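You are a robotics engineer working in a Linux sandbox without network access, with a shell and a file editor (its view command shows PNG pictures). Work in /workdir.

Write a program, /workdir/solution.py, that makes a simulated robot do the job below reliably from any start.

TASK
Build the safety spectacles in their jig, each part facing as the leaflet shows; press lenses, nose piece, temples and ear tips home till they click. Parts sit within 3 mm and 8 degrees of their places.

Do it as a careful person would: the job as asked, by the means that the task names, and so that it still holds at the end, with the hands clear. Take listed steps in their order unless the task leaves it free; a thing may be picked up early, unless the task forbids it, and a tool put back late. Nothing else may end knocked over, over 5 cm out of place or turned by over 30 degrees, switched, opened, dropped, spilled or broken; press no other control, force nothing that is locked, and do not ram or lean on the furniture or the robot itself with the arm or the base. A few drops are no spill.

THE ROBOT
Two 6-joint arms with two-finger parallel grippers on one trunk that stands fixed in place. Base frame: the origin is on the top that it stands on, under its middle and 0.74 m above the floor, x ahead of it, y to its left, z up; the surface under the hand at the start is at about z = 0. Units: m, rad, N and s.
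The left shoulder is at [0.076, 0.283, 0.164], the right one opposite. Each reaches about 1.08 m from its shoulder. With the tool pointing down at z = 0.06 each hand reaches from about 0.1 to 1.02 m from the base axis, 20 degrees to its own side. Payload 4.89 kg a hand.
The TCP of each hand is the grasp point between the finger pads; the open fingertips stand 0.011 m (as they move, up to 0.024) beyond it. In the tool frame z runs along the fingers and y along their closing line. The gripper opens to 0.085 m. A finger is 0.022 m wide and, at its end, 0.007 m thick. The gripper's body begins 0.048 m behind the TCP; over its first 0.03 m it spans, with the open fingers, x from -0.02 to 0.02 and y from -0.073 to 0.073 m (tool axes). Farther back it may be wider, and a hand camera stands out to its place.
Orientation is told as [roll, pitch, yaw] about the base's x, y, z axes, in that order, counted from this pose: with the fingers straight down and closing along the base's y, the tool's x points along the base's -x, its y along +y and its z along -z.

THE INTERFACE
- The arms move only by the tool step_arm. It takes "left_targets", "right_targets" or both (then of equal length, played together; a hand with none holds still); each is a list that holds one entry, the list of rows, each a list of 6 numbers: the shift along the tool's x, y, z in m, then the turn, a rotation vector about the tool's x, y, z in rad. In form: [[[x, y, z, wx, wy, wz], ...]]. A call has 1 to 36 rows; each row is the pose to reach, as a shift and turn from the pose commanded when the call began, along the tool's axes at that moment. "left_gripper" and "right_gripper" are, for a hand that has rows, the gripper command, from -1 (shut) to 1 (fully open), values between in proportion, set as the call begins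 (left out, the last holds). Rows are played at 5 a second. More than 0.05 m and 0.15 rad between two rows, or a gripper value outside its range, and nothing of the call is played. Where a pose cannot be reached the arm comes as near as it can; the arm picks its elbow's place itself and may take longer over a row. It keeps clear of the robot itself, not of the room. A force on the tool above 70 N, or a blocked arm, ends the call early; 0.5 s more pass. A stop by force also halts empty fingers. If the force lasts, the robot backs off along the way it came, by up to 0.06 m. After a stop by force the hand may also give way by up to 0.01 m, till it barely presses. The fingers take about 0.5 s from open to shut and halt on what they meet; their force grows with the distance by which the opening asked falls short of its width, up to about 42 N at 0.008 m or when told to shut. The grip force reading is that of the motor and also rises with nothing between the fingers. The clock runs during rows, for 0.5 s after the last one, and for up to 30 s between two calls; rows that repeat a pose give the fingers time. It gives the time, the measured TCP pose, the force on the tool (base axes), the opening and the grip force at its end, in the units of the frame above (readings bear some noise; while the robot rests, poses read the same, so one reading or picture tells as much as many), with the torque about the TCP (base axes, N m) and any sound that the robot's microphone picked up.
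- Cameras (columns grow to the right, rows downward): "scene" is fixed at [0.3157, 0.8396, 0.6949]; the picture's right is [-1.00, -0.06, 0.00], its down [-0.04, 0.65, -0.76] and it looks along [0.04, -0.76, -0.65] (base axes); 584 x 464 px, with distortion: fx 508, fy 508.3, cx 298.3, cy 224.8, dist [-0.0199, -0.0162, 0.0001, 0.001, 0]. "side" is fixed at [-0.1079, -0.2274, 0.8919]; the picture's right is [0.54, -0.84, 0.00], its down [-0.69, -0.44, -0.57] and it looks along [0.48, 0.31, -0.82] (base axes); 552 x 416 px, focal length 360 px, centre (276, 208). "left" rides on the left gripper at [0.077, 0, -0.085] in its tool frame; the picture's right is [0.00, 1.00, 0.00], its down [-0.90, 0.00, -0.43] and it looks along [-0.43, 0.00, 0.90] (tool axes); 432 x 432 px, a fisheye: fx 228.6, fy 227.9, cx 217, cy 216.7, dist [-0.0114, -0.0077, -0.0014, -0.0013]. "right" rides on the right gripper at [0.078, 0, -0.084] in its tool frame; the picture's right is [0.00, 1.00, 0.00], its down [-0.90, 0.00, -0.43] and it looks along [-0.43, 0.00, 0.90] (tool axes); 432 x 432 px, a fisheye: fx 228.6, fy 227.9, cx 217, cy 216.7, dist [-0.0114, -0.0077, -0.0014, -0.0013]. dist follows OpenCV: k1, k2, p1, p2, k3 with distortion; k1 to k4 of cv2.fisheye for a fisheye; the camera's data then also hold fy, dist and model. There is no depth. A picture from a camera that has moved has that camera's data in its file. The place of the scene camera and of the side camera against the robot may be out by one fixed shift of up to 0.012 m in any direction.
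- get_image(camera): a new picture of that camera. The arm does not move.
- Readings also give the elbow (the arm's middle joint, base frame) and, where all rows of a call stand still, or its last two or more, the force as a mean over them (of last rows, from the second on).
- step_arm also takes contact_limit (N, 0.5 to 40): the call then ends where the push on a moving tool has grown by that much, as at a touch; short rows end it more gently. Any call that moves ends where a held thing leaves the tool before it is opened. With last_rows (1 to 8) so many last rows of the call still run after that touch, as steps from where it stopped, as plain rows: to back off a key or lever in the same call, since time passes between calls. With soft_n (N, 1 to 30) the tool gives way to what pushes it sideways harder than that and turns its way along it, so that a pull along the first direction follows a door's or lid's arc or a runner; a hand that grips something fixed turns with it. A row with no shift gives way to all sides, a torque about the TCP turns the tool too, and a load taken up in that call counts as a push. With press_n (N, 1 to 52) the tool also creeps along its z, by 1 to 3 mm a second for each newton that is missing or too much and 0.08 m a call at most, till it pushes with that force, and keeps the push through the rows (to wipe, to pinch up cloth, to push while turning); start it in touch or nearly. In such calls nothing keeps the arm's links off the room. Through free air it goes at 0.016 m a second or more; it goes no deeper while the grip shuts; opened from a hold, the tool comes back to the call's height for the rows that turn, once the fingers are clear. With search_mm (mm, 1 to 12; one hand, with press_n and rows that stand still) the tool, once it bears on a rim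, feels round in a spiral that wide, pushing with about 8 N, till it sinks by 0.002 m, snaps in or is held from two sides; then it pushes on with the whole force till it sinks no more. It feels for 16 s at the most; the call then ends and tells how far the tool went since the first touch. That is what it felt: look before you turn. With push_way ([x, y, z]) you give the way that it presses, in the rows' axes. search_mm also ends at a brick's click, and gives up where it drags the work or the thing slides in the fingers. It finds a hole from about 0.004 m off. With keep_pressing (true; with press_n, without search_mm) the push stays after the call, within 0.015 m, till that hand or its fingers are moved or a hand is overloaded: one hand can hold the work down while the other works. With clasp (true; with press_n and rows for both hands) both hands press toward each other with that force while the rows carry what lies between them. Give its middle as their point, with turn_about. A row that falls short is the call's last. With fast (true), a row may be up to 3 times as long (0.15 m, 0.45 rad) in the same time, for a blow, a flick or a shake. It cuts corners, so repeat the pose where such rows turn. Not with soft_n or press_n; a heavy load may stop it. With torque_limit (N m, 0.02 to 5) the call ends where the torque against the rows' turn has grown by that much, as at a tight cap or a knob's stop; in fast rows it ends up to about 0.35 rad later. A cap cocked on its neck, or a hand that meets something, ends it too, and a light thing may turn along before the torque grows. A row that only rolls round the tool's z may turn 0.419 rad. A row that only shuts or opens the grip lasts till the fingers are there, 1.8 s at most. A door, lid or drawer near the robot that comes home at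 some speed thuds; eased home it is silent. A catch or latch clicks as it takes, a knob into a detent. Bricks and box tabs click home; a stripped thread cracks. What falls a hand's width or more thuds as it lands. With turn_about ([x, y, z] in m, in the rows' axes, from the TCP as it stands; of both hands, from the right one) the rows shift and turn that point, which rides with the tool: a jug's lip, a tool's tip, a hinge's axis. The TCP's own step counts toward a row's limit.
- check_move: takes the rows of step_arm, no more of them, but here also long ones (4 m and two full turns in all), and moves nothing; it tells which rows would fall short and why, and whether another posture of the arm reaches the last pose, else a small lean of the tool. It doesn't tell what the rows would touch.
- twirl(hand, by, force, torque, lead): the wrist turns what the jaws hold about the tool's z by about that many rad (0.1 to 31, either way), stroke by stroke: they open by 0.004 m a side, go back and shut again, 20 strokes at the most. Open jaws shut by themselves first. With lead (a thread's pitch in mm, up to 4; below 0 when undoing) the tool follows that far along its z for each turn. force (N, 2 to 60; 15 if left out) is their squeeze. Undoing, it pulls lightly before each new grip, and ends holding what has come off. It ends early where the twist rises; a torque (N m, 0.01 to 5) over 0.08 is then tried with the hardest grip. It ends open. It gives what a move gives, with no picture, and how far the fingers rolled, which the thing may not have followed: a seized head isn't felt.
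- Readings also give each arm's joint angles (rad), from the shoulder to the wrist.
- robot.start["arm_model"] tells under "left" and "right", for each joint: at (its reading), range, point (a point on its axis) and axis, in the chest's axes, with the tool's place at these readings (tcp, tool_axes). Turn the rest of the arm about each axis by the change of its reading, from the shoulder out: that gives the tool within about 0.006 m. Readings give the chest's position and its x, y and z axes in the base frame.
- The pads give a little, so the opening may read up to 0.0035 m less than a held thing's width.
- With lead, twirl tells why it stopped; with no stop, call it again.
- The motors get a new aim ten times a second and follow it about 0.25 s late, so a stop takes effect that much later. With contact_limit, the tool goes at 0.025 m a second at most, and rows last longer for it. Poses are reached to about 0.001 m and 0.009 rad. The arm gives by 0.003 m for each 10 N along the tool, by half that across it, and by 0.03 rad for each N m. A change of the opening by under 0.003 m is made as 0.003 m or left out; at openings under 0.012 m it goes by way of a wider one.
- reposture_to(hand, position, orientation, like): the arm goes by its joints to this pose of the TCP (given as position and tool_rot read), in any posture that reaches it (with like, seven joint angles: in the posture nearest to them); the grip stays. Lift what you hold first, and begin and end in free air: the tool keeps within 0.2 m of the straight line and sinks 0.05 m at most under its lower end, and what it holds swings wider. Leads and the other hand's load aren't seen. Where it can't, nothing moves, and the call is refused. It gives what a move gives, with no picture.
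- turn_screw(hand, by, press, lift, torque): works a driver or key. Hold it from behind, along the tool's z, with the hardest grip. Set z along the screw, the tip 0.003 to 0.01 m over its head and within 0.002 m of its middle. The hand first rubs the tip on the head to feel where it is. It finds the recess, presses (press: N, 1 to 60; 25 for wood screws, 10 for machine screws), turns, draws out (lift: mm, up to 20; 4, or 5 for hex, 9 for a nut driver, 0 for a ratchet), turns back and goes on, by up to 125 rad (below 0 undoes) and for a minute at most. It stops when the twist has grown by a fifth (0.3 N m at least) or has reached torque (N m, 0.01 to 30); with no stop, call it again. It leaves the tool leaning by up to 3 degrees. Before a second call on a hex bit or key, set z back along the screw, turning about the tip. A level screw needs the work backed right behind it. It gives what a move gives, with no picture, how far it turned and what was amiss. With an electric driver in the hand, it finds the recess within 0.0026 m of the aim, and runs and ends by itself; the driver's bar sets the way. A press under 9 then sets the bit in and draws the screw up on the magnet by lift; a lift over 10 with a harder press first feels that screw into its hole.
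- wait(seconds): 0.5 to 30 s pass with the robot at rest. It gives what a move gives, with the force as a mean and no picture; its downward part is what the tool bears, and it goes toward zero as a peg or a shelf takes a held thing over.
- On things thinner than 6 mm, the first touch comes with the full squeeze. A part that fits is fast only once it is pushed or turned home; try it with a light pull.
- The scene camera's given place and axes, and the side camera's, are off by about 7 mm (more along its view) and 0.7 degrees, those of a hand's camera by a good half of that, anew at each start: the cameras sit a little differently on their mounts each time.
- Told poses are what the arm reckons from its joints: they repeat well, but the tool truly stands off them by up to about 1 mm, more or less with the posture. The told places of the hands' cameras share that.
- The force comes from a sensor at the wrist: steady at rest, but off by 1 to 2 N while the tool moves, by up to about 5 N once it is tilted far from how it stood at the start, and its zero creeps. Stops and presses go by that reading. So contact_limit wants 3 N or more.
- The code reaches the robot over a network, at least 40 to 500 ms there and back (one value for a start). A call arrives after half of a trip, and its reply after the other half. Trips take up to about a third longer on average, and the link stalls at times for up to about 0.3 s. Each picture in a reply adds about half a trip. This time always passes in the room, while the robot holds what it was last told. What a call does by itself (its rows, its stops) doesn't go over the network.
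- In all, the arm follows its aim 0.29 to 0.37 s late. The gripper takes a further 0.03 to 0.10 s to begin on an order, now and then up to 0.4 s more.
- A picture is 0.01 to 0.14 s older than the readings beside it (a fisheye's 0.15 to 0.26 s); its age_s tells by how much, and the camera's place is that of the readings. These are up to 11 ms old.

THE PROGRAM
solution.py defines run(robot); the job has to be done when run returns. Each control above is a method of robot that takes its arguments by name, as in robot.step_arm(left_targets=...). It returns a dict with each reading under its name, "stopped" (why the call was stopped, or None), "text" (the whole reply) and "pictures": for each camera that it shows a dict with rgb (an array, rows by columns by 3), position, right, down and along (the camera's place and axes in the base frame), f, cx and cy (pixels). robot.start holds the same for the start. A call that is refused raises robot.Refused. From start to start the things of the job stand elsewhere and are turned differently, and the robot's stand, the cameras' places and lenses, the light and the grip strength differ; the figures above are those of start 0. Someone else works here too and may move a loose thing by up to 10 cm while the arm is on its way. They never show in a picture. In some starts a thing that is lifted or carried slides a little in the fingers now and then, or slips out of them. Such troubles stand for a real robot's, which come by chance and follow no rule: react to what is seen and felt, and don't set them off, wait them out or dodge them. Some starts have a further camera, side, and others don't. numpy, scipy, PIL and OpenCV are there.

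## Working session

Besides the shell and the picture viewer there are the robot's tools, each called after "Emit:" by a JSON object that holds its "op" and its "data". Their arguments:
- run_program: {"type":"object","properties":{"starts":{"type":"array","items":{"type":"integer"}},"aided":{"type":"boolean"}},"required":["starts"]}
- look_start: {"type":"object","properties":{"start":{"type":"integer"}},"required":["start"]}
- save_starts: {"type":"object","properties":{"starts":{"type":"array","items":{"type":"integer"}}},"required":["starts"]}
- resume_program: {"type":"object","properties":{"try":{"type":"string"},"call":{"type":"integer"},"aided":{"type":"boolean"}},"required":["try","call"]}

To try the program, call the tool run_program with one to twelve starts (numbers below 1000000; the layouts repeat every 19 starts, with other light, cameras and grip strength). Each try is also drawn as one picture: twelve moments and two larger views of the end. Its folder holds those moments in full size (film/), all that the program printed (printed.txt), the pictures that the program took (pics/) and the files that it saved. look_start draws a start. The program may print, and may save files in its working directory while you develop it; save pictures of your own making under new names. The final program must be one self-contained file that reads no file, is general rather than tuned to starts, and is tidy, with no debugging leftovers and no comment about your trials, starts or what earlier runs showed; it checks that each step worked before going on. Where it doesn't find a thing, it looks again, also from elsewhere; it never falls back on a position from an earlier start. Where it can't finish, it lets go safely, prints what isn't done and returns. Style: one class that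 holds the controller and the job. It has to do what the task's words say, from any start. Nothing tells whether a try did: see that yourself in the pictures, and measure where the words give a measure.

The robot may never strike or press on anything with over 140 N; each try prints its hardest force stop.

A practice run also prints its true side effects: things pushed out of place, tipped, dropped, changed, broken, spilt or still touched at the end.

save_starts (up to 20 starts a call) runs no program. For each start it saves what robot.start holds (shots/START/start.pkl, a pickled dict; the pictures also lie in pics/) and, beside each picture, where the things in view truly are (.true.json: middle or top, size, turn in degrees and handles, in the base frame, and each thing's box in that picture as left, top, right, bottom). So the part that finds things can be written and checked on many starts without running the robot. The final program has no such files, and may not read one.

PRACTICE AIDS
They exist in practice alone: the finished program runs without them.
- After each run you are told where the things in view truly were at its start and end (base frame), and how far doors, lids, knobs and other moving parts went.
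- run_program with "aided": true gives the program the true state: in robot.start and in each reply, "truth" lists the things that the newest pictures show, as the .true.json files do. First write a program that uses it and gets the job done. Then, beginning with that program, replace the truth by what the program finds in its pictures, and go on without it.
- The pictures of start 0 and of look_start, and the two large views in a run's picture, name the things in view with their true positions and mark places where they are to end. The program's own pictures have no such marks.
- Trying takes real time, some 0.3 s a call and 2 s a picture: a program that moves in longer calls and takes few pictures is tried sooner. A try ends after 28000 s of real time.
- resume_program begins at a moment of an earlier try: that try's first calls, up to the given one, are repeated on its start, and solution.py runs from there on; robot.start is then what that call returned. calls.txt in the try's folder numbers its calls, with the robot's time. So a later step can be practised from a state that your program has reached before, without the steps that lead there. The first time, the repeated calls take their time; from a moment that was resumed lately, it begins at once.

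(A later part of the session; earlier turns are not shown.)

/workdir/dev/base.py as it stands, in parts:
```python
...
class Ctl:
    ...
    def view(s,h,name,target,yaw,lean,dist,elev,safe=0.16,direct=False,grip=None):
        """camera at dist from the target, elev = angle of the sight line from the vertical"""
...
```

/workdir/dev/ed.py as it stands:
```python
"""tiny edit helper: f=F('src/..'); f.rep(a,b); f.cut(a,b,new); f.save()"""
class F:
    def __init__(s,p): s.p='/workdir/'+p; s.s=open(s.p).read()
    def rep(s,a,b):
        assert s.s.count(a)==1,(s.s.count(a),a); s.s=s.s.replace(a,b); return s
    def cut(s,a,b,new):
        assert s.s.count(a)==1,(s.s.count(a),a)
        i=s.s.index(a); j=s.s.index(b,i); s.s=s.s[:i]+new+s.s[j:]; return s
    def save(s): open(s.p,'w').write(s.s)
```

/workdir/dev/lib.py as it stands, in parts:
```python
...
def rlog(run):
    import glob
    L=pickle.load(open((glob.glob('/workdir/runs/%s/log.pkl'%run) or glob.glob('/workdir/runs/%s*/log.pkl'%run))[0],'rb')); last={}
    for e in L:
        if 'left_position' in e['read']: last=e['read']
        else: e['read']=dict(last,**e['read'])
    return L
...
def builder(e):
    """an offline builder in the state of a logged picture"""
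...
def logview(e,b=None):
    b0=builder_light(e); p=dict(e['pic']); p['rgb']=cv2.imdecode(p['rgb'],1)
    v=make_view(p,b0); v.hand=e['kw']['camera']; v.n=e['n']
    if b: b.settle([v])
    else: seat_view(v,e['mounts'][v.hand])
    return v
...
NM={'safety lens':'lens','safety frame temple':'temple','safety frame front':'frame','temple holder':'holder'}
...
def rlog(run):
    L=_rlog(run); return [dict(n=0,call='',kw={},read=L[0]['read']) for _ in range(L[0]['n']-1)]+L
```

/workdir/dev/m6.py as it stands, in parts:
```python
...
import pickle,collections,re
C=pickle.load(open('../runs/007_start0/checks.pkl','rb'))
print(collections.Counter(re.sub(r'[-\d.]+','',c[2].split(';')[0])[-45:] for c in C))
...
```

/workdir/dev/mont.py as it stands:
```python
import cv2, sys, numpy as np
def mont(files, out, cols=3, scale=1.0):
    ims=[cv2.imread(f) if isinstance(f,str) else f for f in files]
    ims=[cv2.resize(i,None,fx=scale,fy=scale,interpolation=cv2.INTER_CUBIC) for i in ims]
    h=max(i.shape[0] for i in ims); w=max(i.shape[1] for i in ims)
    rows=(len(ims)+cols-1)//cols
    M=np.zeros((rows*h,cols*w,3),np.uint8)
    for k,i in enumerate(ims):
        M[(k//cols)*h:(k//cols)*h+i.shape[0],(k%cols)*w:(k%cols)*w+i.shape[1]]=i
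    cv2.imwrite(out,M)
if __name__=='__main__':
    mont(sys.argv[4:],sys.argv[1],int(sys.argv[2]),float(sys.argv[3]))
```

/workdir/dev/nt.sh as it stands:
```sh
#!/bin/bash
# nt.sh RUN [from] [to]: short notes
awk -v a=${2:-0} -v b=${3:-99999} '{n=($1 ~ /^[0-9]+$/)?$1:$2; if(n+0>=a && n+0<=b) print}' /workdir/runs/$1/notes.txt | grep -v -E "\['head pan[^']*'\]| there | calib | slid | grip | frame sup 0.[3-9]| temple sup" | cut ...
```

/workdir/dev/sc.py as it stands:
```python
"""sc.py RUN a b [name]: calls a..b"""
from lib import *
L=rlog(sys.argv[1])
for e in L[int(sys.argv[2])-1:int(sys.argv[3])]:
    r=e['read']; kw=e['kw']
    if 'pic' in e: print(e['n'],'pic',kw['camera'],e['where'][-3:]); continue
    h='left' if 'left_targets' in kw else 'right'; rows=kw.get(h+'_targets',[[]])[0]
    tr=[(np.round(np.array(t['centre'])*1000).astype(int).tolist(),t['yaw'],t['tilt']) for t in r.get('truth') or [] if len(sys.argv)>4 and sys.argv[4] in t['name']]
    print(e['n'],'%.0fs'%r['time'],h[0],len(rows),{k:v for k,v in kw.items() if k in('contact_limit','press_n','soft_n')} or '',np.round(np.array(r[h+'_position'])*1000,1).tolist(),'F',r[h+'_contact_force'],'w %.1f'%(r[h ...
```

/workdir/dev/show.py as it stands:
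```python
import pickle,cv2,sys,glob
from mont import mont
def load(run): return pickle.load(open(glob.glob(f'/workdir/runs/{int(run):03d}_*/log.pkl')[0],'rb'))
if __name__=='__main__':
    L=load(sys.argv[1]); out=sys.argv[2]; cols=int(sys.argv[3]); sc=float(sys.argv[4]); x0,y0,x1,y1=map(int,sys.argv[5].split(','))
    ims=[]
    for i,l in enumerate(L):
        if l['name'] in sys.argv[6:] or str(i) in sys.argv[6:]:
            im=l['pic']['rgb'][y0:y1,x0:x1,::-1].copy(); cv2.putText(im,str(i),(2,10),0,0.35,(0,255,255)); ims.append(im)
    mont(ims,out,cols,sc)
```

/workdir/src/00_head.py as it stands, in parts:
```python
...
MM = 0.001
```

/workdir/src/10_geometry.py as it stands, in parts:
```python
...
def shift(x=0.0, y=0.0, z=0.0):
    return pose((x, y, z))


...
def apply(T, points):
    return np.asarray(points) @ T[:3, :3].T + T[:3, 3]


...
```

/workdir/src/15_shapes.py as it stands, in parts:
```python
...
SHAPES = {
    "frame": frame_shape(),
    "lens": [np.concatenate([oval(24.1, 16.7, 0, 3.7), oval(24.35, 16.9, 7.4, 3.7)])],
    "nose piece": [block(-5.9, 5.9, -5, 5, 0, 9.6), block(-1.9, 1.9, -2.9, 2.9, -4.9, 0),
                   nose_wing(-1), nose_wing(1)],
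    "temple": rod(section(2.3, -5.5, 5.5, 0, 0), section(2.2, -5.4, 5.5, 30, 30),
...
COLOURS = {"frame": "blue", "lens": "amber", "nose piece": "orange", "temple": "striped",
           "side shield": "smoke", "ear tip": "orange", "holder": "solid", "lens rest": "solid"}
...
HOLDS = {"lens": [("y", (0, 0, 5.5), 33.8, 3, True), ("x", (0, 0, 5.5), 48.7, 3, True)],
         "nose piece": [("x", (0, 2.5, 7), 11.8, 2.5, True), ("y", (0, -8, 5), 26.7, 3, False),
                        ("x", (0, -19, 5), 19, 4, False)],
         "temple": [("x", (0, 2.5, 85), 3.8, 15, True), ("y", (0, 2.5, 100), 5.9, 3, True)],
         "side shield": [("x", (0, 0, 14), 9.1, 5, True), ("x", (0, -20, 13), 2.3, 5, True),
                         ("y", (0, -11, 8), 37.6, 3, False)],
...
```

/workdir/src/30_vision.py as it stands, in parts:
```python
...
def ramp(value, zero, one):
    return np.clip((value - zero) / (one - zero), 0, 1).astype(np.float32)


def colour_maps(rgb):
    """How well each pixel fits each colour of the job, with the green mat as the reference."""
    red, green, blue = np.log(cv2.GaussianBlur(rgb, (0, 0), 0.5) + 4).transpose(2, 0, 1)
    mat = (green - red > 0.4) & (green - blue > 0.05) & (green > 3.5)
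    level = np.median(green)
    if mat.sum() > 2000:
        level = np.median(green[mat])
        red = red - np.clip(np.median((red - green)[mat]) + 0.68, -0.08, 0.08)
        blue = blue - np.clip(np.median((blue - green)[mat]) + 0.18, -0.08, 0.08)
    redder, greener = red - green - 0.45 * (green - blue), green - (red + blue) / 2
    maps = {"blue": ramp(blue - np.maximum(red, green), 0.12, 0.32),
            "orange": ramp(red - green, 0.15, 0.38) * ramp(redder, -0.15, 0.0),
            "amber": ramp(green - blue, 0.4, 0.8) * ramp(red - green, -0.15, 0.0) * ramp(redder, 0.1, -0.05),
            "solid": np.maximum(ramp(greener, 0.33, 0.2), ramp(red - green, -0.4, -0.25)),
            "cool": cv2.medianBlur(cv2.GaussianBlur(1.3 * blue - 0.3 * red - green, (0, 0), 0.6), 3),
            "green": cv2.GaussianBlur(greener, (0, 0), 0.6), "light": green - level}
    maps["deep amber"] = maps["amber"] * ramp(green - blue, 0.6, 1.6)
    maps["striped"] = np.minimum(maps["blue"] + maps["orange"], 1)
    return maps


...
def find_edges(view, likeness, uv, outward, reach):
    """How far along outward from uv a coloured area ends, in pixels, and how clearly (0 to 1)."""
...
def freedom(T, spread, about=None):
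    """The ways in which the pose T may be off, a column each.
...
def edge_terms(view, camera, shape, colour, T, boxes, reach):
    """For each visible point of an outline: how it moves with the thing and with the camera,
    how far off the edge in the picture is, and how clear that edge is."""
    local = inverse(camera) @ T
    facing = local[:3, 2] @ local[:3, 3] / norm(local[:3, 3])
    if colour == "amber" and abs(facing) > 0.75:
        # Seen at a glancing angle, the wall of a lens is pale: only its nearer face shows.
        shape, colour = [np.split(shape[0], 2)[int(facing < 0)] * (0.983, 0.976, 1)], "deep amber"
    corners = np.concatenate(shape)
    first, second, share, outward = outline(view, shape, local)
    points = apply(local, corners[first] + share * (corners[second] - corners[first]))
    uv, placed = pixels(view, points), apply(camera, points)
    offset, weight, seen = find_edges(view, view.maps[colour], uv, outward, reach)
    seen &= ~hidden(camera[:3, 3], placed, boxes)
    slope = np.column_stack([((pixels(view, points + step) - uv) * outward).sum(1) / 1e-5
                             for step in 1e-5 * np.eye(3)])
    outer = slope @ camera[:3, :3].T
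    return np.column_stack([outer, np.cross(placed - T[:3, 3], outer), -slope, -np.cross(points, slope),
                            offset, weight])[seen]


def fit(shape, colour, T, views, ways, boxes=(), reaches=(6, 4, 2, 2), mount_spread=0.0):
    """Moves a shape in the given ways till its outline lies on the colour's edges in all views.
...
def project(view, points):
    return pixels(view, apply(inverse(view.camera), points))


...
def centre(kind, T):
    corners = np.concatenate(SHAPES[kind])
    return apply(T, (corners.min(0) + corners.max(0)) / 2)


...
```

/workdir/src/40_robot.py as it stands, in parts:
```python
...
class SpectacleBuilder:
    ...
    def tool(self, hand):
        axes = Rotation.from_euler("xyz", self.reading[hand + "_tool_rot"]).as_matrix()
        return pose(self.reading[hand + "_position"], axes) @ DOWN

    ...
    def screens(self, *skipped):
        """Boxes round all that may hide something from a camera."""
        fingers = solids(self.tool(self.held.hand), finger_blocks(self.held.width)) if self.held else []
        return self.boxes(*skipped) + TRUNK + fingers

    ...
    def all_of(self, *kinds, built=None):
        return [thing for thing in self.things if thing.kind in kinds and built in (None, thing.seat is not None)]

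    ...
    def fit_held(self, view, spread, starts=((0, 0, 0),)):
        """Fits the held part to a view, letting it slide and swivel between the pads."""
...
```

View /workdir/v/a.png

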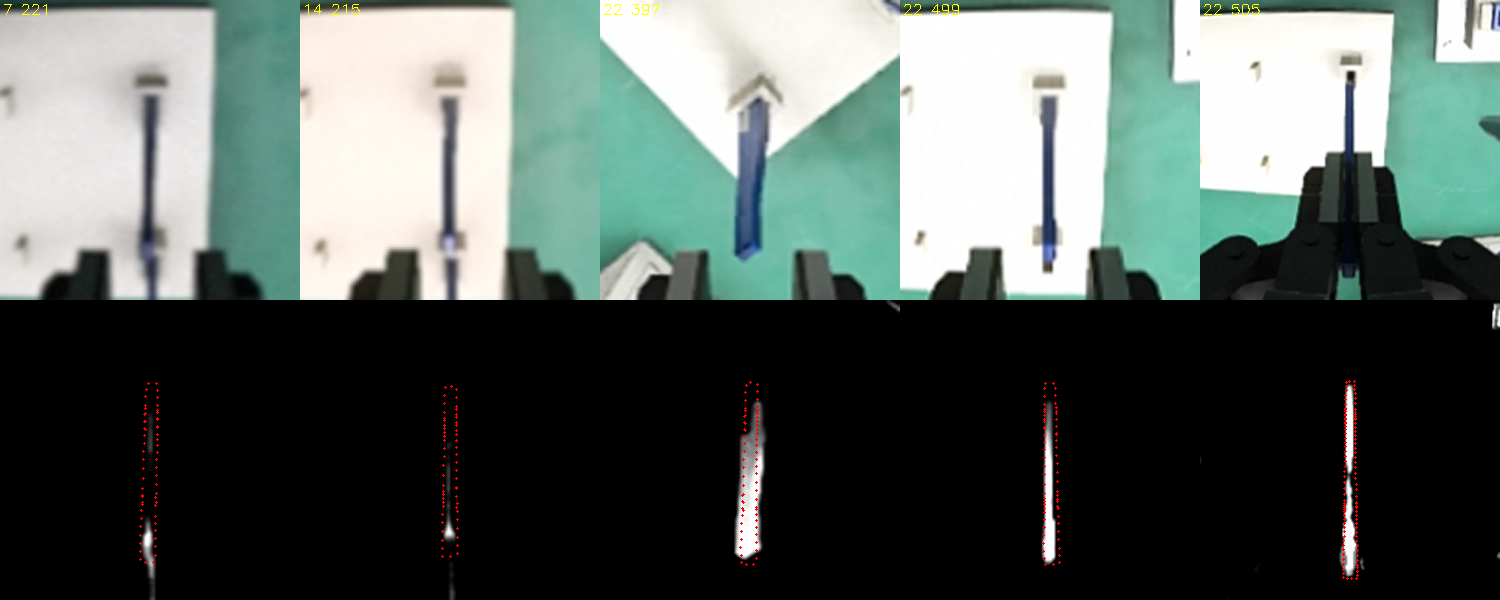

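```bash
cd /workdir/dev; export OMP_NUM_THREADS=1 OPENBLAS_NUM_THREADS=1; cat > th.py <<'E'
"""th.py kind: support of the 'there' check and the held fits in all logs"""
from lib import *
import glob,os
from multiprocessing import Pool
kind=sys.argv[1]
def one(run):
    o=[]
    for e in rlog(run):
        if 'pic' not in e or not e['read'].get('truth'): continue
        w=e['where'][-2]
        if w=='pick':
            b=builder(e); v=logview(e,b); tool=b.tool(v.hand)
            part=min([t for t in b.things if t.kind in HOLDS and t.seat is None],key=lambda p:norm((centre(p.kind,p.pose)-tool[:3,3])[:2]))
            if part.kind!=kind: continue
            s=[]
            for d in ((0,0),(.012,0),(0,.012),(.03,.03)):
                T=shift(*d)@part.pose
                s.append(fit(SHAPES[kind],COLOURS[kind],T,[v],freedom(T,(1.5,1.5,.5,1,1,2)),b.screens(part),(4,2)).support)
            o.append('%s:%d there %s'%(run,e['n'],np.round(s,2)))
        elif w=='line_up' and e['held']['kind']==kind:
            b=builder(e); v=logview(e,b); f=b.fit_held(v,(.5,.4))
            tr=min([t for t in e['read']['truth'] if NM.get(t['name'],t['name'])==kind],key=lambda t:norm(t['centre']-centre(kind,f.pose)))
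            o.append('%s:%d held %.2f n %d %s'%(run,e['n'],f.support,f.count,np.round((centre(kind,f.pose)-tr['centre'])*1000,1)))
    return o
if __name__=='__main__':
    runs=sys.argv[2:] or [os.path.basename(os.path.dirname(f)) for f in sorted(glob.glob('/workdir/runs/02[6-9]*/log.pkl'))]
    with Pool(2) as p: print('\n'.join(sum(p.map(one,runs,1),[])))
E
python th.py temple > /tmp/a.txt
python - <<'E'
from ed import F
F('src/30_vision.py').rep('''"green": cv2.GaussianBlur(greener, (0, 0), 0.6), "light": green - level}''','''"dark": 0.55 * ramp(green - level, -0.3, -0.55) * ramp(greener, 0.2, 0.1),
            "green": cv2.GaussianBlur(greener, (0, 0), 0.6), "light": green - level}''').rep('''    offset, weight, seen = find_edges(view, view.maps[colour], uv, outward, reach)
''','''    # In the hand's shadow, a thin blue rod is only dark.
    likeness = np.maximum(view.maps[colour], view.maps["dark"]) if colour == "striped" else view.maps[colour]
    offset, weight, seen = find_edges(view, likeness, uv, outward, reach)
''').save()
E
python th.py temple > /tmp/b.txt; paste /tmp/a.txt <(cut -d' ' -f3- /tmp/b.txt)
```

```text
026_start11:228 there [0.84 0.78 0.   0.  ]	[0.84 0.78 0.   0.  ]
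026_start11:237 held 0.75 n 87 [-2.  -0.3  2.1]	0.70 n 88 [-2.  -0.3  2.2]
026_start11:274 there [0.58 0.61 0.   0.  ]	[0.69 0.77 0.   0.  ]
026_start11:283 held 0.70 n 115 [-1.2 -0.3  2.7]	0.71 n 108 [-1.2 -0.4  2.7]
026_start12:234 there [0.89 0.75 0.   0.  ]	[0.91 0.75 0.   0.  ]
026_start12:243 held 0.81 n 90 [-1.8  0.5  3.6]	0.78 n 90 [-1.8  0.5  3.6]
026_start12:277 there [0.74 0.75 0.   0.  ]	[0.9  0.76 0.   0.  ]
026_start12:335 there [0.7  0.74 0.   0.  ]	[0.96 0.77 0.   0.  ]
026_start12:344 held 0.80 n 90 [-1.1  0.1  3.1]	0.78 n 91 [-1.2  0.1  3.1]
026_start14:215 there [0.07 0.12 0.   0.  ]	[0.6  0.71 0.   0.  ]
026_start14:265 there [0.08 0.14 0.   0.  ]	[0.72 0.76 0.   0.  ]
026_start14:314 there [0.13 0.17 0.   0.  ]	[0.65 0.72 0.   0.  ]
026_start14:363 there [0.1  0.15 0.   0.  ]	[0.57 0.7  0.   0.  ]
026_start14:412 there [0.13 0.16 0.   0.  ]	[0.57 0.6  0.   0.  ]
026_start15:210 there [0.67 0.7  0.   0.  ]	[0.8  0.74 0.   0.  ]
026_start15:219 held 0.76 n 93 [-1.  -0.1  3.1]	0.87 n 94 [-1.  -0.1  3.2]
026_start15:252 there [0.53 0.54 0.   0.  ]	[0.84 0.75 0.   0.  ]
026_start15:261 held 0.91 n 95 [-0.9 -0.2  2.3]	0.90 n 93 [-1.  -0.2  2.3]
026_start20:219 there [0.76 0.76 0.   0.  ]	[0.94 0.77 0.   0.  ]
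026_start20:228 held 0.65 n 88 [0.1 1.1 2.3]	0.67 n 88 [0.2 1.  2.4]
026_start20:285 there [0.83 0.78 0.   0.  ]	[0.97 0.77 0.   0.  ]
026_start20:294 held 0.73 n 91 [-0.1  0.9  2.3]	0.71 n 90 [-0.1  0.9  2.4]
026_start20:380 there [0.8  0.77 0.   0.  ]	[0.95 0.77 0.   0.  ]
026_start20:389 held 0.69 n 91 [-0.1  0.9  1.7]	0.74 n 90 [-0.   0.9  1.8]
026_start20:430 there [0.45 0.44 0.   0.  ]	[0.94 0.77 0.   0.  ]
026_start20:439 held 0.57 n 90 [0.5 0.9 2.6]	0.70 n 89 [0.6 0.9 2.6]
026_start22:238 there [0.82 0.59 0.   0.  ]	[0.82 0.59 0.   0.  ]
026_start22:340 there [0.88 0.74 0.   0.  ]	[0.88 0.74 0.   0.  ]
026_start22:397 there [0.24 0.   0.   0.1 ]	[0.28 0.   0.14 0.1 ]
026_start22:453 there [0.91 0.59 0.   0.  ]	[0.91 0.6  0.   0.  ]
026_start22:463 held 0.74 n 135 [-1.2 -1.1  3. ]	0.73 n 135 [-1.2 -1.1  3. ]
026_start22:499 there [0.78 0.75 0.   0.  ]	[0.8  0.77 0.   0.  ]
026_start22:508 held 0.71 n 135 [-1.4 -0.8  2.5]	0.73 n 134 [-1.4 -0.8  2.5]
026_start4:243 there [0.89 0.78 0.   0.  ]	[0.97 0.78 0.   0.  ]
026_start4:252 held 0.88 n 88 [-0.9 -0.2  2.2]	0.86 n 88 [-0.9 -0.1  2.2]
026_start4:289 there [0.93 0.77 0.   0.  ]	[0.93 0.77 0.   0.  ]
026_start4:298 held 0.75 n 94 [-1.1 -1.6  2.1]	0.79 n 93 [-1.  -1.6  2.2]
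026_start5:219 there [0.71 0.   0.   0.  ]	[0.91 0.   0.   0.  ]
026_start5:228 held 0.72 n 92 [ 2.1  1.  22.3]	0.74 n 92 [ 2.2  1.  22.3]
026_start5:274 there [0.91 0.   0.   0.  ]	[0.92 0.   0.   0.  ]
026_start5:283 held 0.82 n 92 [1.  1.2 2.5]	0.79 n 92 [0.9 1.2 2.5]
026_start6:215 there [0.95 0.   0.   0.  ]	[0.97 0.   0.   0.  ]
026_start6:224 held 0.79 n 96 [-0.1  0.8  4.1]	0.73 n 95 [-0.1  0.8  4.1]
026_start6:256 there [0.86 0.   0.   0.  ]	[0.92 0.   0.   0.  ]
026_start6:265 held 0.77 n 92 [-0.6  1.3 26.6]	0.75 n 91 [-0.6  1.3 26.6]
026_start7:221 there [0.16 0.22 0.   0.  ]	[0.42 0.49 0.   0.  ]
026_start7:270 there [0.21 0.27 0.   0.  ]	[0.27 0.29 0.   0.  ]
026_start7:322 there [0.19 0.25 0.   0.  ]	[0.23 0.27 0.   0.  ]
026_start7:374 there [0.14 0.2  0.   0.  ]	[0.28 0.28 0.   0.  ]
026_start7:426 there [0.24 0.29 0.   0.  ]	[0.25 0.31 0.   0.  ]
026_start8:220 there [0.56 0.62 0.   0.  ]	[0.9  0.76 0.   0.  ]
026_start8:229 held 0.79 n 120 [1.1 0.3 2.6]	0.81 n 118 [1.1 0.3 2.6]
026_start8:262 there [0.76 0.71 0.   0.  ]	[0.84 0.75 0.   0.  ]
026_start8:271 held 0.78 n 120 [ 0.6 -0.6  3. ]	0.78 n 124 [ 0.6 -0.7  3. ]
026_start9:238 there [0.56 0.   0.   0.76]	[0.84 0.   0.   0.76]
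026_start9:247 held 0.53 n 126 [-0.1 -0.3  3. ]	0.66 n 123 [-0.1 -0.3  3. ]
026_start9:280 there [0.74 0.   0.   0.34]	[0.8  0.   0.   0.34]
026_start9:289 held 0.64 n 103 [ 0.6 -0.4  2.6]	0.75 n 102 [ 0.8 -0.4  2.9]
```

```bash
cd /workdir/dev; export OMP_NUM_THREADS=1 OPENBLAS_NUM_THREADS=1; python - <<'E'
from lib import *
for run,n in(('026_start7',322),):
    e=rlog(run)[n-1]; b=builder(e); v=logview(e,b)
    part=min(b.all_of('temple'),key=lambda p:norm(centre('temple',p.pose)-b.tool(v.hand)[:3,3])); P=part.pose
    for z in (25,45,65,85,105):
        uv=np.rint(project(v,apply(P,np.array([[0,.002,z*MM]])))[0]).astype(int)
        for k in('light','dark','striped'): print(z,k,np.round(v.maps[k][uv[1],uv[0]-6:uv[0]+7],2))
    t=edge_terms(v,v.camera,SHAPES['temple'],'striped',P,b.screens(part),2); print(np.round(t[:,12:].T,1))
E
W=150 ./nt.sh 026_start6 240 300
```

```text
25 light [ 0.71  0.65  0.52  0.27 -0.05 -0.31 -0.34 -0.14  0.23  0.53  0.69  0.77
  0.81]
25 dark [0.   0.   0.   0.   0.   0.02 0.08 0.   0.   0.   0.   0.   0.  ]
25 striped [0.   0.   0.   0.   0.   0.11 0.15 0.   0.   0.   0.   0.   0.  ]
45 light [ 0.87  0.86  0.8   0.62  0.24 -0.2  -0.07  0.39  0.69  0.83  0.86  0.86
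  0.86]
45 dark [0. 0. 0. 0. 0. 0. 0. 0. 0. 0. 0. 0. 0.]
45 striped [0. 0. 0. 0. 0. 0. 0. 0. 0. 0. 0. 0. 0.]
65 light [ 0.88  0.87  0.85  0.76  0.54  0.13 -0.36 -0.13  0.41  0.74  0.86  0.88
  0.87]
65 dark [0.   0.   0.   0.   0.   0.   0.14 0.   0.   0.   0.   0.   0.  ]
65 striped [0.   0.   0.   0.   0.   0.   0.02 0.   0.   0.   0.   0.   0.  ]
85 light [ 0.87  0.88  0.85  0.72  0.45 -0.01 -0.49 -0.11  0.44  0.75  0.87  0.88
  0.87]
85 dark [0.   0.   0.   0.   0.   0.   0.41 0.   0.   0.   0.   0.   0.  ]
85 striped [0.   0.   0.   0.   0.   0.   0.12 0.   0.   0.   0.   0.   0.  ]
105 light [ 0.77  0.75  0.66  0.41 -0.03 -0.66 -0.94 -0.33  0.25  0.58  0.72  0.77
  0.79]
105 dark [0.   0.   0.   0.   0.   0.55 0.55 0.07 0.   0.   0.   0.   0.  ]
105 striped [0.   0.   0.   0.   0.   0.77 1.   0.29 0.   0.   0.   0.   0.  ]
[[-0.2 -0.3 -0.   0.   0.2  0.1 -0.5 -0.6  0.2  0.3  0.4  0.5  0.8  0.8
  -3.9 -0.   0.   0.1  0.2 -0.1 -0.5 -0.6 -0.6 -0.6 -0.7 -0.7 -0.7 -0.6
  -0.6 -0.6 -0.6 -0.6 -0.7 -0.7 -0.1 -0.1 -0.2 -0.4 -0.4 -0.3 -0.4 -0.4
  -0.3 -0.2 -0.1 -0.1 -0.2 -0.5  0.1  0.2  0.4  0.5  0.7  0.5  0.8  0.7
  -0.2 -2.6  0.2 -2.1 -0.1  0.7  1.2  0.4 -0.  -0.3 -0.4 -0.5 -0.5 -0.4
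  -0.3 -0.3 -0.4 -0.7 -0.7 -0.7 -0.7 -0.8 -0.7 -0.8 -0.6 -0.1]
 [ 0.   0.   0.   0.   0.   0.   0.   0.   0.   0.   0.   0.   0.   0.
   0.   0.   0.   0.1  0.   0.   0.   0.   0.   0.   0.   0.   0.   0.
   0.   0.   0.   0.1  0.1  0.1  0.1  0.2  0.1  0.   0.   0.   0.   0.
   0.   0.   0.   0.   0.   0.   0.   0.   0.   0.   0.   1.   1.   1.
   1.   0.   0.4  0.6  1.   1.   1.   1.   1.   1.   1.   0.3  0.2  0.1
   0.2  0.1  0.   0.   0.1  0.1  0.1  0.2  0.4  1.   1.   1. ]]
 252 plan temple right lean 0/0 w 3.9 open 18 cost -1.4 score 0.88  err [-1.7, 1.4, -0.2] y-1 t0 
  262 lifted sup 0.63 n 98 moved [-4.5, -1.0, -0.8, -26.0, 43.8, -0.5] err [-2.7, 0.1, 23.1] y0 t3 
  262 behind sup 0.77 n 81 moved [-0.4, 1.5, -34.6, 1.3, 2.3, -0.3] err [-0.9, 1.1, -10.6] y0 t0 
  265 held sup 0.77 n 92 moved [0.1, 1.3, -0.0, -0.1, -0.3, -0.3] err [-0.6, 1.3, 23.6] y0 t-1 
  268 peck u 0.0 v 0.0 height 24.0 
  268 press push 0.0 sunk 0.0 snap
 294 plan side shield left lean 0/0 w 37.6 open 52 cost 0.2 score 0.81 VIA TABLE err [-0.3, 0.7, -0.2] y1 t0 
```

```bash
cd /workdir/dev; grep -H -E "SLID|slipped|left the tool" ../runs/02[3-6]*/notes.txt | sed 's#../runs/##; s#/notes.txt##' | cut -c1-150; python sc.py 026_start6 256 268 temple | cut -c1-260;  python sc.py 026_start5 219 236 temple | cut -c1-260
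```

```text
023_start1:   SLID 204 nose piece [0.7, 0.8, -2.5] y0 t0 w 13.3
023_start2:   SLID 197 nose piece [1.7, -0.1, -3.4] y0 t-2 w 13.6
023_start3:   SLID 183 nose piece [-2.1, 0.8, 0.7] y0 t-2 w 14.0
023_start3:   SLID 190 nose piece [1.5, 0.9, -2.4] y0 t-3 w 13.7
023_start3:   SLID 192 nose piece [1.1, 0.1, -2.7] y0 t-4 w 13.3
023_start3:   SLID 323 side shield [0.7, -0.8, -3.0] y0 t-2 w 9.4
023_start7:   ! 138 ['stopped in row 5 (left hand): the held thing left the tool; the commanded pose is now the measured one']
023_start7:  138 trouble #### the lens slipped out of the fingers 
023_start7:   SLID 198 lens [-3.3, -0.3, -0.4] y0 t-2 w 34.0
023_start7:   ! 249 ['stopped in row 8 (right hand): the held thing left the tool; the commanded pose is now the measured one']
023_start7:   SLID 249 nose piece [43.7, -12.7, 52.3] y17 t-167 w 0.0
023_start7:  249 trouble #### the nose piece slipped out of the fingers 
024_start0:   SLID 169 nose piece [1.4, 0.4, -1.8] y0 t-4 w 13.6
024_start0:   SLID 172 nose piece [1.2, -0.4, -1.7] y0 t-2 w 13.1
024_start10:   SLID 174 nose piece [0.8, -0.9, -1.8] y0 t0 w 13.6
024_start10:   SLID 481 ear tip [-1.2, 0.8, -1.6] y0 t-1 w 9.2
024_start12:   SLID 104 lens [2.2, 0.4, 0.4] y179 t-2 w 34.0
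024_start13:   SLID 132 lens [2.0, -0.1, 1.0] y179 t-1 w 34.0
024_start13:   SLID 183 nose piece [2.2, 0.4, -3.1] y0 t-3 w 14.0
024_start13:   SLID 295 temple [11.3, -25.3, -6.6] y-3 t-33 w 11.5
024_start13:   SLID 297 temple [7.6, 23.7, 8.5] y0 t-20 w 4.0
024_start13:   SLID 298 temple [1.4, 1.5, -0.5] y0 t-21 w 3.5
024_start13:   SLID 328 temple [-1.6, 1.2, 1.8] y0 t-21 w 3.5
024_start13:   SLID 337 temple [2.8, -0.4, -1.3] y0 t-24 w 3.5
024_start2:   SLID 174 nose piece [1.3, -0.8, -2.4] y0 t0 w 13.6
024_start26:   SLID 186 nose piece [1.7, 0.2, -1.9] y0 t-2 w 13.6
024_start5:   SLID 84 lens [-2.3, 1.2, 0.1] y0 t-2 w 34.0
024_start5:   SLID 293 temple [13.5, -27.3, -7.5] y-3 t-34 w 8.9
024_start5:   SLID 295 temple [5.4, 23.8, 7.7] y-1 t-17 w 4.1
024_start5:   SLID 296 temple [1.5, 1.2, -0.8] y0 t-19 w 3.5
024_start5:   SLID 304 temple [-0.7, 1.8, -0.4] y0 t-20 w 3.5
024_start5:   SLID 324 temple [2.0, -0.4, -0.5] y0 t-22 w 3.5
024_start5:   SLID 326 temple [2.5, 0.3, -0.7] y0 t-24 w 3.5
024_start5:   SLID 328 temple [0.8, -0.6, -1.8] y0 t-27 w 3.5
024_start5:   SLID 330 temple [2.0, 0.7, -1.2] y0 t-29 w 3.5
024_start5:   SLID 340 temple [1.8, -0.1, -1.1] y0 t-31 w 3.5
024_start6:   SLID 128 lens [2.7, 0.2, -0.6] y-179 t-3 w 34.0
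024_start6:   SLID 295 side shield [0.8, -1.1, 2.3] y-3 t-15 w 32.4
026_start12:   SLID 105 lens [3.2, 0.1, -0.3] y179 t-2 w 34.0
026_start12:   ! 509 ['heard: thud', 'stopped in row 20 (left hand): the held thing left the tool; the commanded pose is now the measured one']
026_start12:   SLID 509 ear tip [-1.4, 2.3, 280.8] y-19 t-73 w 0.0
026_start12:  509 trouble #### the ear tip slipped out of the fingers 
026_start14:   SLID 133 lens [1.4, -0.8, 1.2] y-179 t-1 w 34.0
026_start22:   SLID 462 temple [-0.2, 2.1, 0.0] y179 t-2 w 4.0
026_start4:   ! 554 ['stopped in row 3 (right hand): the held thing left the tool; the commanded pose is now the measured one']
026_start6:   SLID 223 temple [1.0, 0.5, 1.8] y0 t0 w 4.0
026_start7:   SLID 88 lens [4.4, 0.3, 1.4] y179 t-2 w 34.0
026_start8:   SLID 129 lens [2.9, 0.7, -0.5] y-179 t-4 w 34.0
026_start9:   SLID 203 nose piece [2.7, 0.3, -0.2] y0 t0 w 13.2
026_start9:   SLID 310 temple [2.5, -0.6, -1.1] y0 t-12 w 3.9
026_start9:   SLID 321 temple [1.2, 0.4, -1.7] y0 t-17 w 3.9
026_start9:   SLID 324 temple [1.8, -0.2, -0.9] y0 t-21 w 3.9
256 pic right ['do_step', 'pick', 'look']
257 537s r 1  [298.4, -169.5, 160.3] F [0.0, 0.5, 0.3] w 18.4   [([298, -172, 66], -56.0, 0), ([309, 117, 88], -90.0, 0), ([358, -204, 15], -57.0, 0)]
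258 541s r 15 {'contact_limit': 4} [298.8, -169.3, 107.4] F [-0.6, 0.5, 0.1] w 18.4   [([298, -172, 66], -56.0, 0), ([309, 117, 88], -90.0, 0), ([358, -204, 15], -57.0, 0)]
259 542s r 4 {'contact_limit': 4} [298.6, -169.3, 105.5] F [-0.2, 0.5, 0.3] w 18.4   [([298, -172, 66], -56.0, 0), ([309, 117, 88], -90.0, 0), ([358, -204, 15], -57.0, 0)]
260 544s r 3  [298.7, -169.4, 105.6] F [0.3, 0.4, 0.1] w 4.0   [([297, -171, 66], -57.0, 0), ([309, 117, 88], -90.0, 0), ([358, -204, 15], -57.0, 0)]
261 547s r 8  [298.5, -169.6, 140.0] F [-0.1, 0.4, -0.7] w 3.6   [([297, -171, 76], -57.0, 0), ([309, 117, 88], -90.0, 0), ([358, -203, 15], -57.0, 0)]
262 pic right ['do_step', 'lift', 'look']
263 547s r 7  [298.5, -169.6, 140.0] F [-0.1, 0.4, -0.7] w 3.6   [([297, -171, 76], -57.0, 0), ([309, 117, 88], -90.0, 0), ([358, -203, 15], -57.0, 0)]
264 551s r 9  [310.6, -15.0, 161.6] F [-0.3, 0.3, -0.2] w 3.6   [([309, -15, 98], -90.0, 1), ([309, 117, 88], -90.0, 0), ([358, -203, 15], -57.0, 0)]
265 pic right ['insert', 'line_up', 'look']
266 553s r 3  [311.3, -16.1, 151.8] F [0.1, -1.1, 5.4] w 3.6  SNAP [([310, -16, 88], -90.0, 0), ([308, 117, 88], -89.0, 0), ([358, -203, 15], -57.0, 0)]
267 555s r 4 {'contact_limit': 4} [311.4, -16.2, 151.8] F [0.2, 0.0, 1.2] w 3.6 stopped in row 2 (right hand): the force  [([310, -16, 88], -90.0, 0), ([308, 117, 88], -89.0, 0), ([358, -203, 15], -57.0, 0)]
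268 556s r 20 {'contact_limit': 4} [311.5, -16.3, 151.8] F [-0.1, 0.0, 0.6] w 3.6 stopped in row 4 (right hand): the force  [([310, -16, 88], -90.0, 0), ([308, 117, 88], -90.0, 0), ([358, -203, 15], -57.0, 0)]
219 pic right ['do_step', 'pick', 'look']
220 439s r 1  [144.7, -192.8, 160.5] F [0.0, -0.5, 0.2] w 18.4   [([142, -194, 66], -59.0, 0), ([204, -158, 66], -59.0, 0), ([200, -229, 15], -59.0, 0)]
221 443s r 15 {'contact_limit': 4} [145.2, -192.0, 107.8] F [0.3, -0.6, 0.3] w 18.4   [([142, -194, 66], -59.0, 0), ([204, -158, 66], -59.0, 0), ([200, -229, 15], -59.0, 0)]
222 444s r 4 {'contact_limit': 4} [145.0, -192.3, 106.0] F [0.5, -0.5, 0.0] w 18.4   [([142, -194, 66], -59.0, 0), ([204, -158, 66], -59.0, 0), ([200, -229, 15], -59.0, 0)]
223 446s r 3  [144.9, -192.1, 106.1] F [-0.3, 0.0, 0.7] w 4.1   [([142, -195, 66], -59.0, 0), ([204, -158, 66], -59.0, 0), ([200, -229, 15], -59.0, 0)]
224 449s r 8  [144.9, -192.6, 140.5] F [0.2, 0.5, -0.6] w 3.5   [([141, -195, 81], -59.0, 0), ([203, -158, 66], -59.0, 0), ([200, -230, 15], -59.0, 0)]
225 pic right ['do_step', 'lift', 'look']
226 449s r 9  [144.9, -192.6, 140.5] F [0.2, 0.5, -0.6] w 3.5   [([141, -195, 81], -59.0, 0), ([203, -158, 66], -59.0, 0), ([200, -230, 15], -59.0, 0)]
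227 453s r 11  [214.1, 116.5, 161.5] F [-0.2, -0.5, -0.2] w 3.5   [([209, 116, 102], -89.0, 1), ([203, -158, 66], -59.0, 0), ([200, -230, 15], -59.0, 0)]
228 pic right ['insert', 'line_up', 'look']
229 455s r 3  [213.8, 117.7, 153.9] F [0.9, -1.5, 9.3] w 3.5   [([209, 118, 95], -90.0, 1), ([203, -158, 66], -59.0, 0), ([200, -230, 15], -59.0, 0)]
230 457s r 4 {'contact_limit': 4} [214.1, 117.8, 153.9] F [-0.1, -0.1, 1.2] w 3.5 stopped in row 2 (right hand): the force  [([209, 118, 95], -90.0, 2), ([203, -158, 66], -59.0, 0), ([200, -230, 15], -59.0, 0)]
231 458s r 20 {'contact_limit': 4} [213.5, 117.6, 154.0] F [0.9, -0.5, 0.5] w 3.5 stopped in row 4 (right hand): the force  [([208, 118, 95], -90.0, 1), ([203, -158, 66], -59.0, 0), ([200, -230, 15], -59.0, 0)]
232 460s r 4  [214.9, 116.7, 157.6] F [0.1, -0.3, -0.1] w 3.5   [([209, 117, 98], -91.0, 2), ([203, -158, 66], -59.0, 0), ([200, -230, 15], -59.0, 0)]
233 462s r 20 {'contact_limit': 4} [214.8, 116.9, 154.1] F [0.2, -0.1, 0.5] w 3.5 stopped in row 8 (right hand): the force  [([209, 117, 95], -91.0, 2), ([203, -158, 66], -59.0, 0), ([200, -230, 15], -59.0, 0)]
234 464s r 4  [212.0, 116.3, 158.1] F [-0.1, -0.1, -0.3] w 3.5   [([207, 117, 99], -90.0, 2), ([203, -158, 66], -59.0, 0), ([200, -230, 15], -59.0, 0)]
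235 466s r 20 {'contact_limit': 4} [212.2, 116.7, 154.3] F [-0.1, -0.3, 0.4] w 3.5 stopped in row 8 (right hand): the force  [([207, 117, 95], -90.0, 2), ([203, -158, 66], -59.0, 0), ([200, -230, 15], -59.0, 0)]
236 468s r 4  [213.0, 117.7, 158.2] F [0.1, -0.2, -0.3] w 3.5   [([208, 118, 99], -90.0, 2), ([203, -158, 66], -59.0, 0), ([200, -230, 15], -59.0, 0)]
```

```bash
cd /workdir/dev; W=170 ./nt.sh 026_start9 230 420; python sc.py 026_start9 283 312 "frame temple" | cut -c1-220
```

```text
 235 plan temple right lean 0/0 w 3.9 open 18 cost -1.4 score 0.92  err [0.3, -1.2, -0.5] y1 t0 
  244 lifted sup 0.93 n 67 moved [0.6, -0.7, 0.1, -0.8, -1.5, -0.2] err [0.6, -0.6, -0.4] y0 t0 
  244 behind sup 0.91 n 61 moved [-0.2, -1.6, -20.5, -4.8, 2.6, 0.1] err [0.0, -1.2, -20.9] y0 t1 
  247 frame sup 0.28 n 204 moved [-0.5, 0.2, 0.4, 0.0, -0.1, -1.2]  
  247 held sup 0.65 n 103 moved [0.0, -0.5, 0.0, -0.3, -0.2, 0.0] err [-0.1, -0.3, -0.0] y0 t0 
  250 peck u 0.0 v 0.0 height 2.7 
  252 press push 16.9 sunk -1.3 snap
 276 plan temple right lean 0/0 w 3.9 open 18 cost -1.4 score 0.89  err [1.0, -0.8, -0.1] y1 t0 
  286 lifted sup 0.63 n 100 moved [1.7, 0.2, 0.1, 11.4, -16.2, 0.2] err [1.6, -0.0, -0.1] y0 t1 
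  286 behind sup 0.61 n 93 moved [-0.3, -1.5, -20.3, -4.0, 2.5, 0.2] err [0.7, -0.9, -20.5] y0 t0 
  289 held sup 0.65 n 102 moved [0.0, -0.7, 0.0, 1.9, -0.2, -0.3] err [0.6, -0.4, -0.4] y0 t0 
  292 peck u 0.0 v 0.0 height 1.7 
  299 press push 52.5 sunk -1.3 
  304 peck u 1.4 v 0.0 height -4.7 
   SLID 310 temple [2.5, -0.6, -1.1] y0 t-12 w 3.9
  311 press push 51.3 sunk -1.5 
  315 peck u -1.4 v 0.0 height -5.7 
   SLID 321 temple [1.2, 0.4, -1.7] y0 t-17 w 3.9
   SLID 324 temple [1.8, -0.2, -0.9] y0 t-21 w 3.9
  325 press push 50.1 sunk -9.9 
  330 peck u 0.0 v 1.2 height -6.9 
  332 peck u 0.0 v -1.2 height -7.5 
  334 peck u 0.0 v 0.0 height -7.6 
  336 peck u 2.8 v 0.0 height -7.0 
  338 peck u -2.8 v 0.0 height -7.4 
  340 peck u 1.4 v 1.2 height -7.4 
  342 peck u -1.4 v -1.2 height -7.6 
  344 peck u 1.4 v -1.2 height -7.3 
  346 peck u -1.4 v 1.2 height -7.0 
  348 peck u 4.2 v 0.0 height -7.1 
  350 peck u -4.2 v 0.0 height -7.5 
  351 trouble #### the temple does not go in 
  356 peck u 0.0 v 0.0 height 12.2 
   MOVED 359 safety frame temple by 82 to [234, -139, 2]
393 stock ear  0.92 [0.7, -0.7, -0.5] y1 t0 | ear  0.90 [0.2, -1.0, -0.6] y1 t0 | temp 0.71 [1.1, 0.2, 0.7] y75 t1 | side 0.71 [0.5, 0.3, 0.1] y1 t0 | side 0.56 [-0.2, -0
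  406 shove x -24.6 y -4.3 
283 452s r 4 {'contact_limit': 4} [240.9, -179.6, 105.7] F [-0.4, 0.3, 0.4] w 17.6   [([310, 67, 88], -90.0, 0), ([238, -181, 66], -52.0, 0)]
284 454s r 3  [240.8, -179.5, 105.8] F [-0.5, 0.8, 1.2] w 3.9   [([310, 67, 88], -90.0, 0), ([238, -181, 66], -52.0, 0)]
285 456s r 8  [241.0, -179.7, 140.8] F [-0.1, -0.3, -0.3] w 3.9   [([310, 67, 88], -90.0, 0), ([238, -182, 101], -52.0, 0)]
286 pic right ['do_step', 'lift', 'look']
287 456s r 7  [241.0, -179.7, 140.8] F [-0.1, -0.3, -0.3] w 3.9   [([310, 67, 88], -90.0, 0), ([238, -182, 101], -52.0, 0)]
288 459s r 9  [313.5, -65.7, 162.6] F [-0.7, -0.5, -0.2] w 3.9   [([310, 67, 88], -90.0, 0), ([310, -66, 123], -91.0, 0)]
289 pic right ['insert', 'line_up', 'look']
290 460s r 2  [312.0, -66.1, 153.8] F [-0.1, -0.1, 0.7] w 3.9   [([310, 67, 88], -90.0, 0), ([305, -66, 115], -90.0, 6)]
291 462s r 4 {'contact_limit': 4} [312.3, -66.1, 142.2] F [-0.2, 0.5, 0.7] w 3.9   [([310, 67, 88], -90.0, 0), ([305, -66, 103], -90.0, 6)]
292 465s r 18 {'contact_limit': 4} [312.5, -66.1, 134.0] F [-0.4, 0.2, 1.1] w 3.9 stopped in row 13 (right hand): the forc  [([310, 67, 88], -90.0, 0), ([305, -66, 95], -90.0, 6)]
293 467s r 4  [313.2, -65.6, 133.8] F [-1.7, -1.2, 14.5] w 3.9   [([310, 67, 88], -90.0, 0), ([306, -66, 95], -90.0, 6)]
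294 468s r 3  [313.5, -65.7, 133.8] F [-2.1, -1.3, 22.5] w 3.9   [([310, 67, 88], -90.0, 0), ([306, -66, 95], -90.0, 6)]
295 469s r 3  [313.5, -65.4, 133.7] F [-1.6, -2.0, 30.6] w 3.9   [([310, 67, 88], -90.0, 0), ([306, -66, 95], -90.0, 6)]
296 470s r 3  [314.7, -65.2, 133.4] F [-0.4, -2.7, 36.5] w 3.9   [([310, 67, 88], -90.0, 0), ([307, -66, 95], -90.0, 7)]
297 472s r 3  [316.0, -65.6, 133.1] F [1.6, -2.5, 44.0] w 3.9   [([310, 67, 88], -90.0, 0), ([308, -66, 95], -90.0, 8)]
298 473s r 3  [316.7, -65.2, 132.9] F [2.8, -3.3, 48.7] w 3.9   [([310, 67, 88], -90.0, 0), ([308, -65, 95], -90.0, 9)]
299 474s r 3  [317.0, -65.2, 132.7] F [4.2, -3.2, 53.6] w 3.9   [([310, 67, 88], -90.0, 0), ([309, -65, 94], -90.0, 9)]
300 475s r 2  [315.6, -65.6, 132.9] F [4.7, -1.5, 20.4] w 3.9   [([310, 67, 88], -90.0, 0), ([308, -66, 95], -90.0, 8)]
301 476s r 2  [314.9, -65.9, 133.1] F [4.0, 0.2, 9.4] w 3.9   [([310, 67, 88], -91.0, 0), ([307, -66, 95], -90.0, 9)]
302 477s r 2  [312.0, -66.0, 131.0] F [-0.2, 0.5, 0.7] w 3.9   [([310, 67, 88], -91.0, 0), ([304, -66, 93], -90.0, 9)]
303 479s r 6  [314.5, -65.7, 143.5] F [-0.7, 0.1, 0.0] w 3.9   [([310, 67, 88], -91.0, 0), ([306, -66, 105], -90.0, 9)]
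304 484s r 18 {'contact_limit': 4} [314.7, -65.6, 127.6] F [-0.1, 0.7, 0.9] w 3.9   [([310, 67, 88], -90.0, 0), ([306, -66, 89], -90.0, 9)]
305 485s r 4  [315.4, -65.2, 126.7] F [-1.8, -1.9, 14.2] w 3.9   [([310, 67, 88], -90.0, 0), ([306, -65, 88], -90.0, 10)]
306 486s r 3  [315.3, -64.9, 126.7] F [-1.2, -2.9, 19.7] w 3.9   [([310, 67, 88], -90.0, 0), ([306, -65, 88], -90.0, 10)]
307 488s r 3  [315.7, -64.8, 126.7] F [-1.8, -3.1, 30.0] w 3.9   [([310, 67, 88], -90.0, 0), ([307, -65, 88], -90.0, 10)]
308 489s r 3  [316.4, -65.1, 126.3] F [-0.6, -3.2, 36.2] w 3.9   [([310, 67, 88], -90.0, 0), ([307, -65, 88], -90.0, 11)]
309 490s r 3  [317.2, -64.8, 126.3] F [1.2, -3.9, 41.6] w 3.9   [([310, 67, 88], -90.0, 0), ([308, -65, 88], -90.0, 12)]
310 491s r 3  [319.0, -64.4, 125.9] F [3.4, -4.9, 48.6] w 3.9   [([310, 67, 88], -90.0, 0), ([309, -65, 88], -90.0, 13)]
311 493s r 3  [319.8, -64.4, 125.3] F [5.5, -5.4, 52.2] w 3.9   [([310, 67, 88], -90.0, 0), ([310, -65, 88], -90.0, 14)]
312 494s r 2  [317.9, -64.9, 125.5] F [6.6, -2.8, 19.8] w 3.9   [([310, 67, 88], -91.0, 0), ([309, -65, 88], -90.0, 13)]
```

```bash
cd /workdir/dev; awk '$1+0>=215 && $1+0<=450' ../runs/026_start20/notes.txt | cut -c1-160
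```

```text
 215 plan temple right lean 0/0 w 3.9 open 18 cost -1.4 score 0.83  err [0.1, 0.7, -0.4] y0 t0 
  219 there sup 0.77 n 83 moved [-0.1, -0.6, -0.1, -4.3, -2.3, -24.0] err [-0.1, 0.3, -0.5] y-1 t0 
  223 grip width 4.1 height 0.4 
  225 lifted sup 0.66 n 88 moved [0.6, 0.4, -1.1, -2.5, -0.2, -0.4] err [0.8, 0.7, -1.7] y0 t0 
  225 behind sup 0.60 n 71 moved [0.8, 0.1, -35.7, 0.9, -13.1, 0.2] err [0.3, 0.2, -36.4] y0 t1 
  228 frame sup 0.06 n 223 moved [-1.5, 0.3, 0.4, 0.1, -0.1, 4.6]  
  228 trouble #### the frame is not where it was 
  233 peck u 0.0 v 0.0 height 17.3 
269 stock ear  0.86 [-0.6, 0.5, -0.5] y0 t0 | ear  0.85 [-0.5, 0.3, -0.5] y0 t0 | temp 0.65 [0.0, 1.8, 0.3] y0 t0 | temp 0.63 [0.2, 0.4, 0.4] y0 t0 | side 0.77 
 282 plan temple right lean 0/0 w 3.9 open 18 cost -1.4 score 0.84  err [0.3, 1.4, -0.6] y0 t0 
  285 there sup 0.82 n 76 moved [-0.2, -0.6, -0.1, -7.1, -3.4, -35.1] err [-0.1, 1.2, -0.6] y-2 t0 
  289 grip width 4.1 height 0.8 
  291 lifted sup 0.63 n 91 moved [0.8, 0.6, -0.4, -2.1, 6.7, -0.3] err [1.4, 1.0, -1.6] y0 t1 
  291 behind sup 0.56 n 72 moved [2.7, 0.7, -34.8, 1.6, -17.9, 0.0] err [1.9, 0.8, -35.9] y0 t1 
  294 frame sup 0.07 n 185 moved [-0.8, 1.3, 0.5, 0.1, -0.1, -3.6]  
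  294 held sup 0.71 n 89 moved [0.1, 0.4, 0.1, -0.7, 0.3, -0.6] err [-0.1, 0.9, -0.6] y0 t0 
  294 slid sup 0.75 n 93 moved [-1.6, 0.5, -4.6, -0.9, 5.4, -0.6] err [-1.6, 1.0, -5.3] y0 t0 
  297 peck u 0.0 v 0.0 height 5.1 
  299 peck u 1.4 v 0.0 height 5.4 
  301 peck u -1.4 v 0.0 height 6.2 
  303 peck u 0.0 v 1.2 height 6.1 
  305 peck u 0.0 v -1.2 height 5.3 
  307 peck u 0.0 v 0.0 height 5.1 
  309 peck u 2.8 v 0.0 height 5.7 
  311 peck u -2.8 v 0.0 height 6.1 
  313 peck u 1.4 v 1.2 height 6.2 
  315 peck u -1.4 v -1.2 height 5.2 
  317 peck u 1.4 v -1.2 height 5.5 
  319 peck u -1.4 v 1.2 height 6.2 
  321 peck u 4.2 v 0.0 height 6.1 
  323 peck u -4.2 v 0.0 height 6.3 
  324 trouble #### the temple does not go in 
  329 peck u 0.0 v 0.0 height 17.3 
364 stock ear  0.80 [-0.5, 0.5, -0.7] y1 t0 | ear  0.76 [-0.3, 0.6, -0.6] y1 t0 | temp 0.58 [-0.4, 1.0, 0.5] y0 t0 | temp 0.58 [-0.1, 2.2, 0.4] y0 t0 | side 0.7
 377 plan temple right lean 0/0 w 3.9 open 18 cost -1.4 score 0.87  err [-0.2, 1.3, -0.5] y0 t0 
  380 there sup 0.79 n 75 moved [-0.2, -0.8, -0.1, -8.3, -3.9, -36.1] err [-0.6, 0.9, -0.6] y-2 t1 
  384 grip width 4.1 height 0.1 
  386 lifted sup 0.66 n 91 moved [0.5, 0.6, -0.7, -2.4, 6.8, -0.4] err [0.3, 0.6, -1.7] y0 t1 
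  386 behind sup 0.55 n 83 moved [0.3, 0.4, -20.7, -0.9, 13.7, -0.0] err [0.5, 0.4, -21.7] y0 t1 
  389 frame sup 0.07 n 187 moved [-0.0, 0.4, 0.1, -0.0, -0.0, -1.6]  
  389 held sup 0.70 n 91 moved [0.2, 0.7, 0.1, -1.2, 0.3, -0.6] err [-0.1, 1.0, -1.3] y0 t0 
  389 slid sup 0.77 n 81 moved [6.8, 0.4, 0.4, 0.2, -13.4, -0.3] err [5.7, 0.6, -0.9] y0 t1 
  392 peck u 0.0 v 0.0 height 5.8 
  394 peck u 1.4 v 0.0 height 5.0 
  396 peck u -1.4 v 0.0 height 5.3 
  398 peck u 0.0 v 1.2 height 5.7 
  400 peck u 0.0 v -1.2 height 0.4 
  402 press push 17.7 sunk -1.2 snap
  413 frame sup 0.64 n 659 moved [0.3, -1.2, 0.1, 3.8, 1.7, -0.7]  
  413 temple sup 0.80 n 284 moved [0.0, 0.1, -0.1, 0.7, -0.1, -0.5] err [-0.1, 0.9, 0.1] y0 t0 
 426 plan temple right lean 0/0 w 3.9 open 18 cost -1.4 score 0.86  err [-0.1, 1.3, -0.2] y-1 t0 
  430 there sup 0.46 n 77 moved [-0.2, -0.4, -0.0, -2.7, -3.6, -17.6] err [-0.6, 1.0, -0.3] y-2 t0 
  434 grip width 4.1 height -0.3 
  436 lifted sup 0.63 n 87 moved [1.9, 0.5, -0.4, 0.5, -16.0, -0.5] err [0.7, 0.2, -1.3] y-1 t1 
  436 behind sup 0.64 n 72 moved [3.3, 0.4, -34.3, 2.1, -22.8, 0.1] err [1.7, -0.0, -35.2] y-1 t1 
  439 frame sup 0.37 n 293 moved [-0.0, -0.1, -0.1, -3.6, -1.0, 1.0]  
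  439 held sup 0.56 n 88 moved [0.1, 0.5, -0.0, -0.7, -0.1, -0.6] err [0.5, 0.9, -0.4] y0 t0 
  439 slid sup 0.63 n 95 moved [-4.3, 0.5, 0.2, -0.2, 123.2, -0.0] err [2.8, 0.9, -0.7] y0 t7 
  442 peck u 0.0 v 0.0 height 1.0 
  443 press push 10.8 sunk -1.0 snap
```

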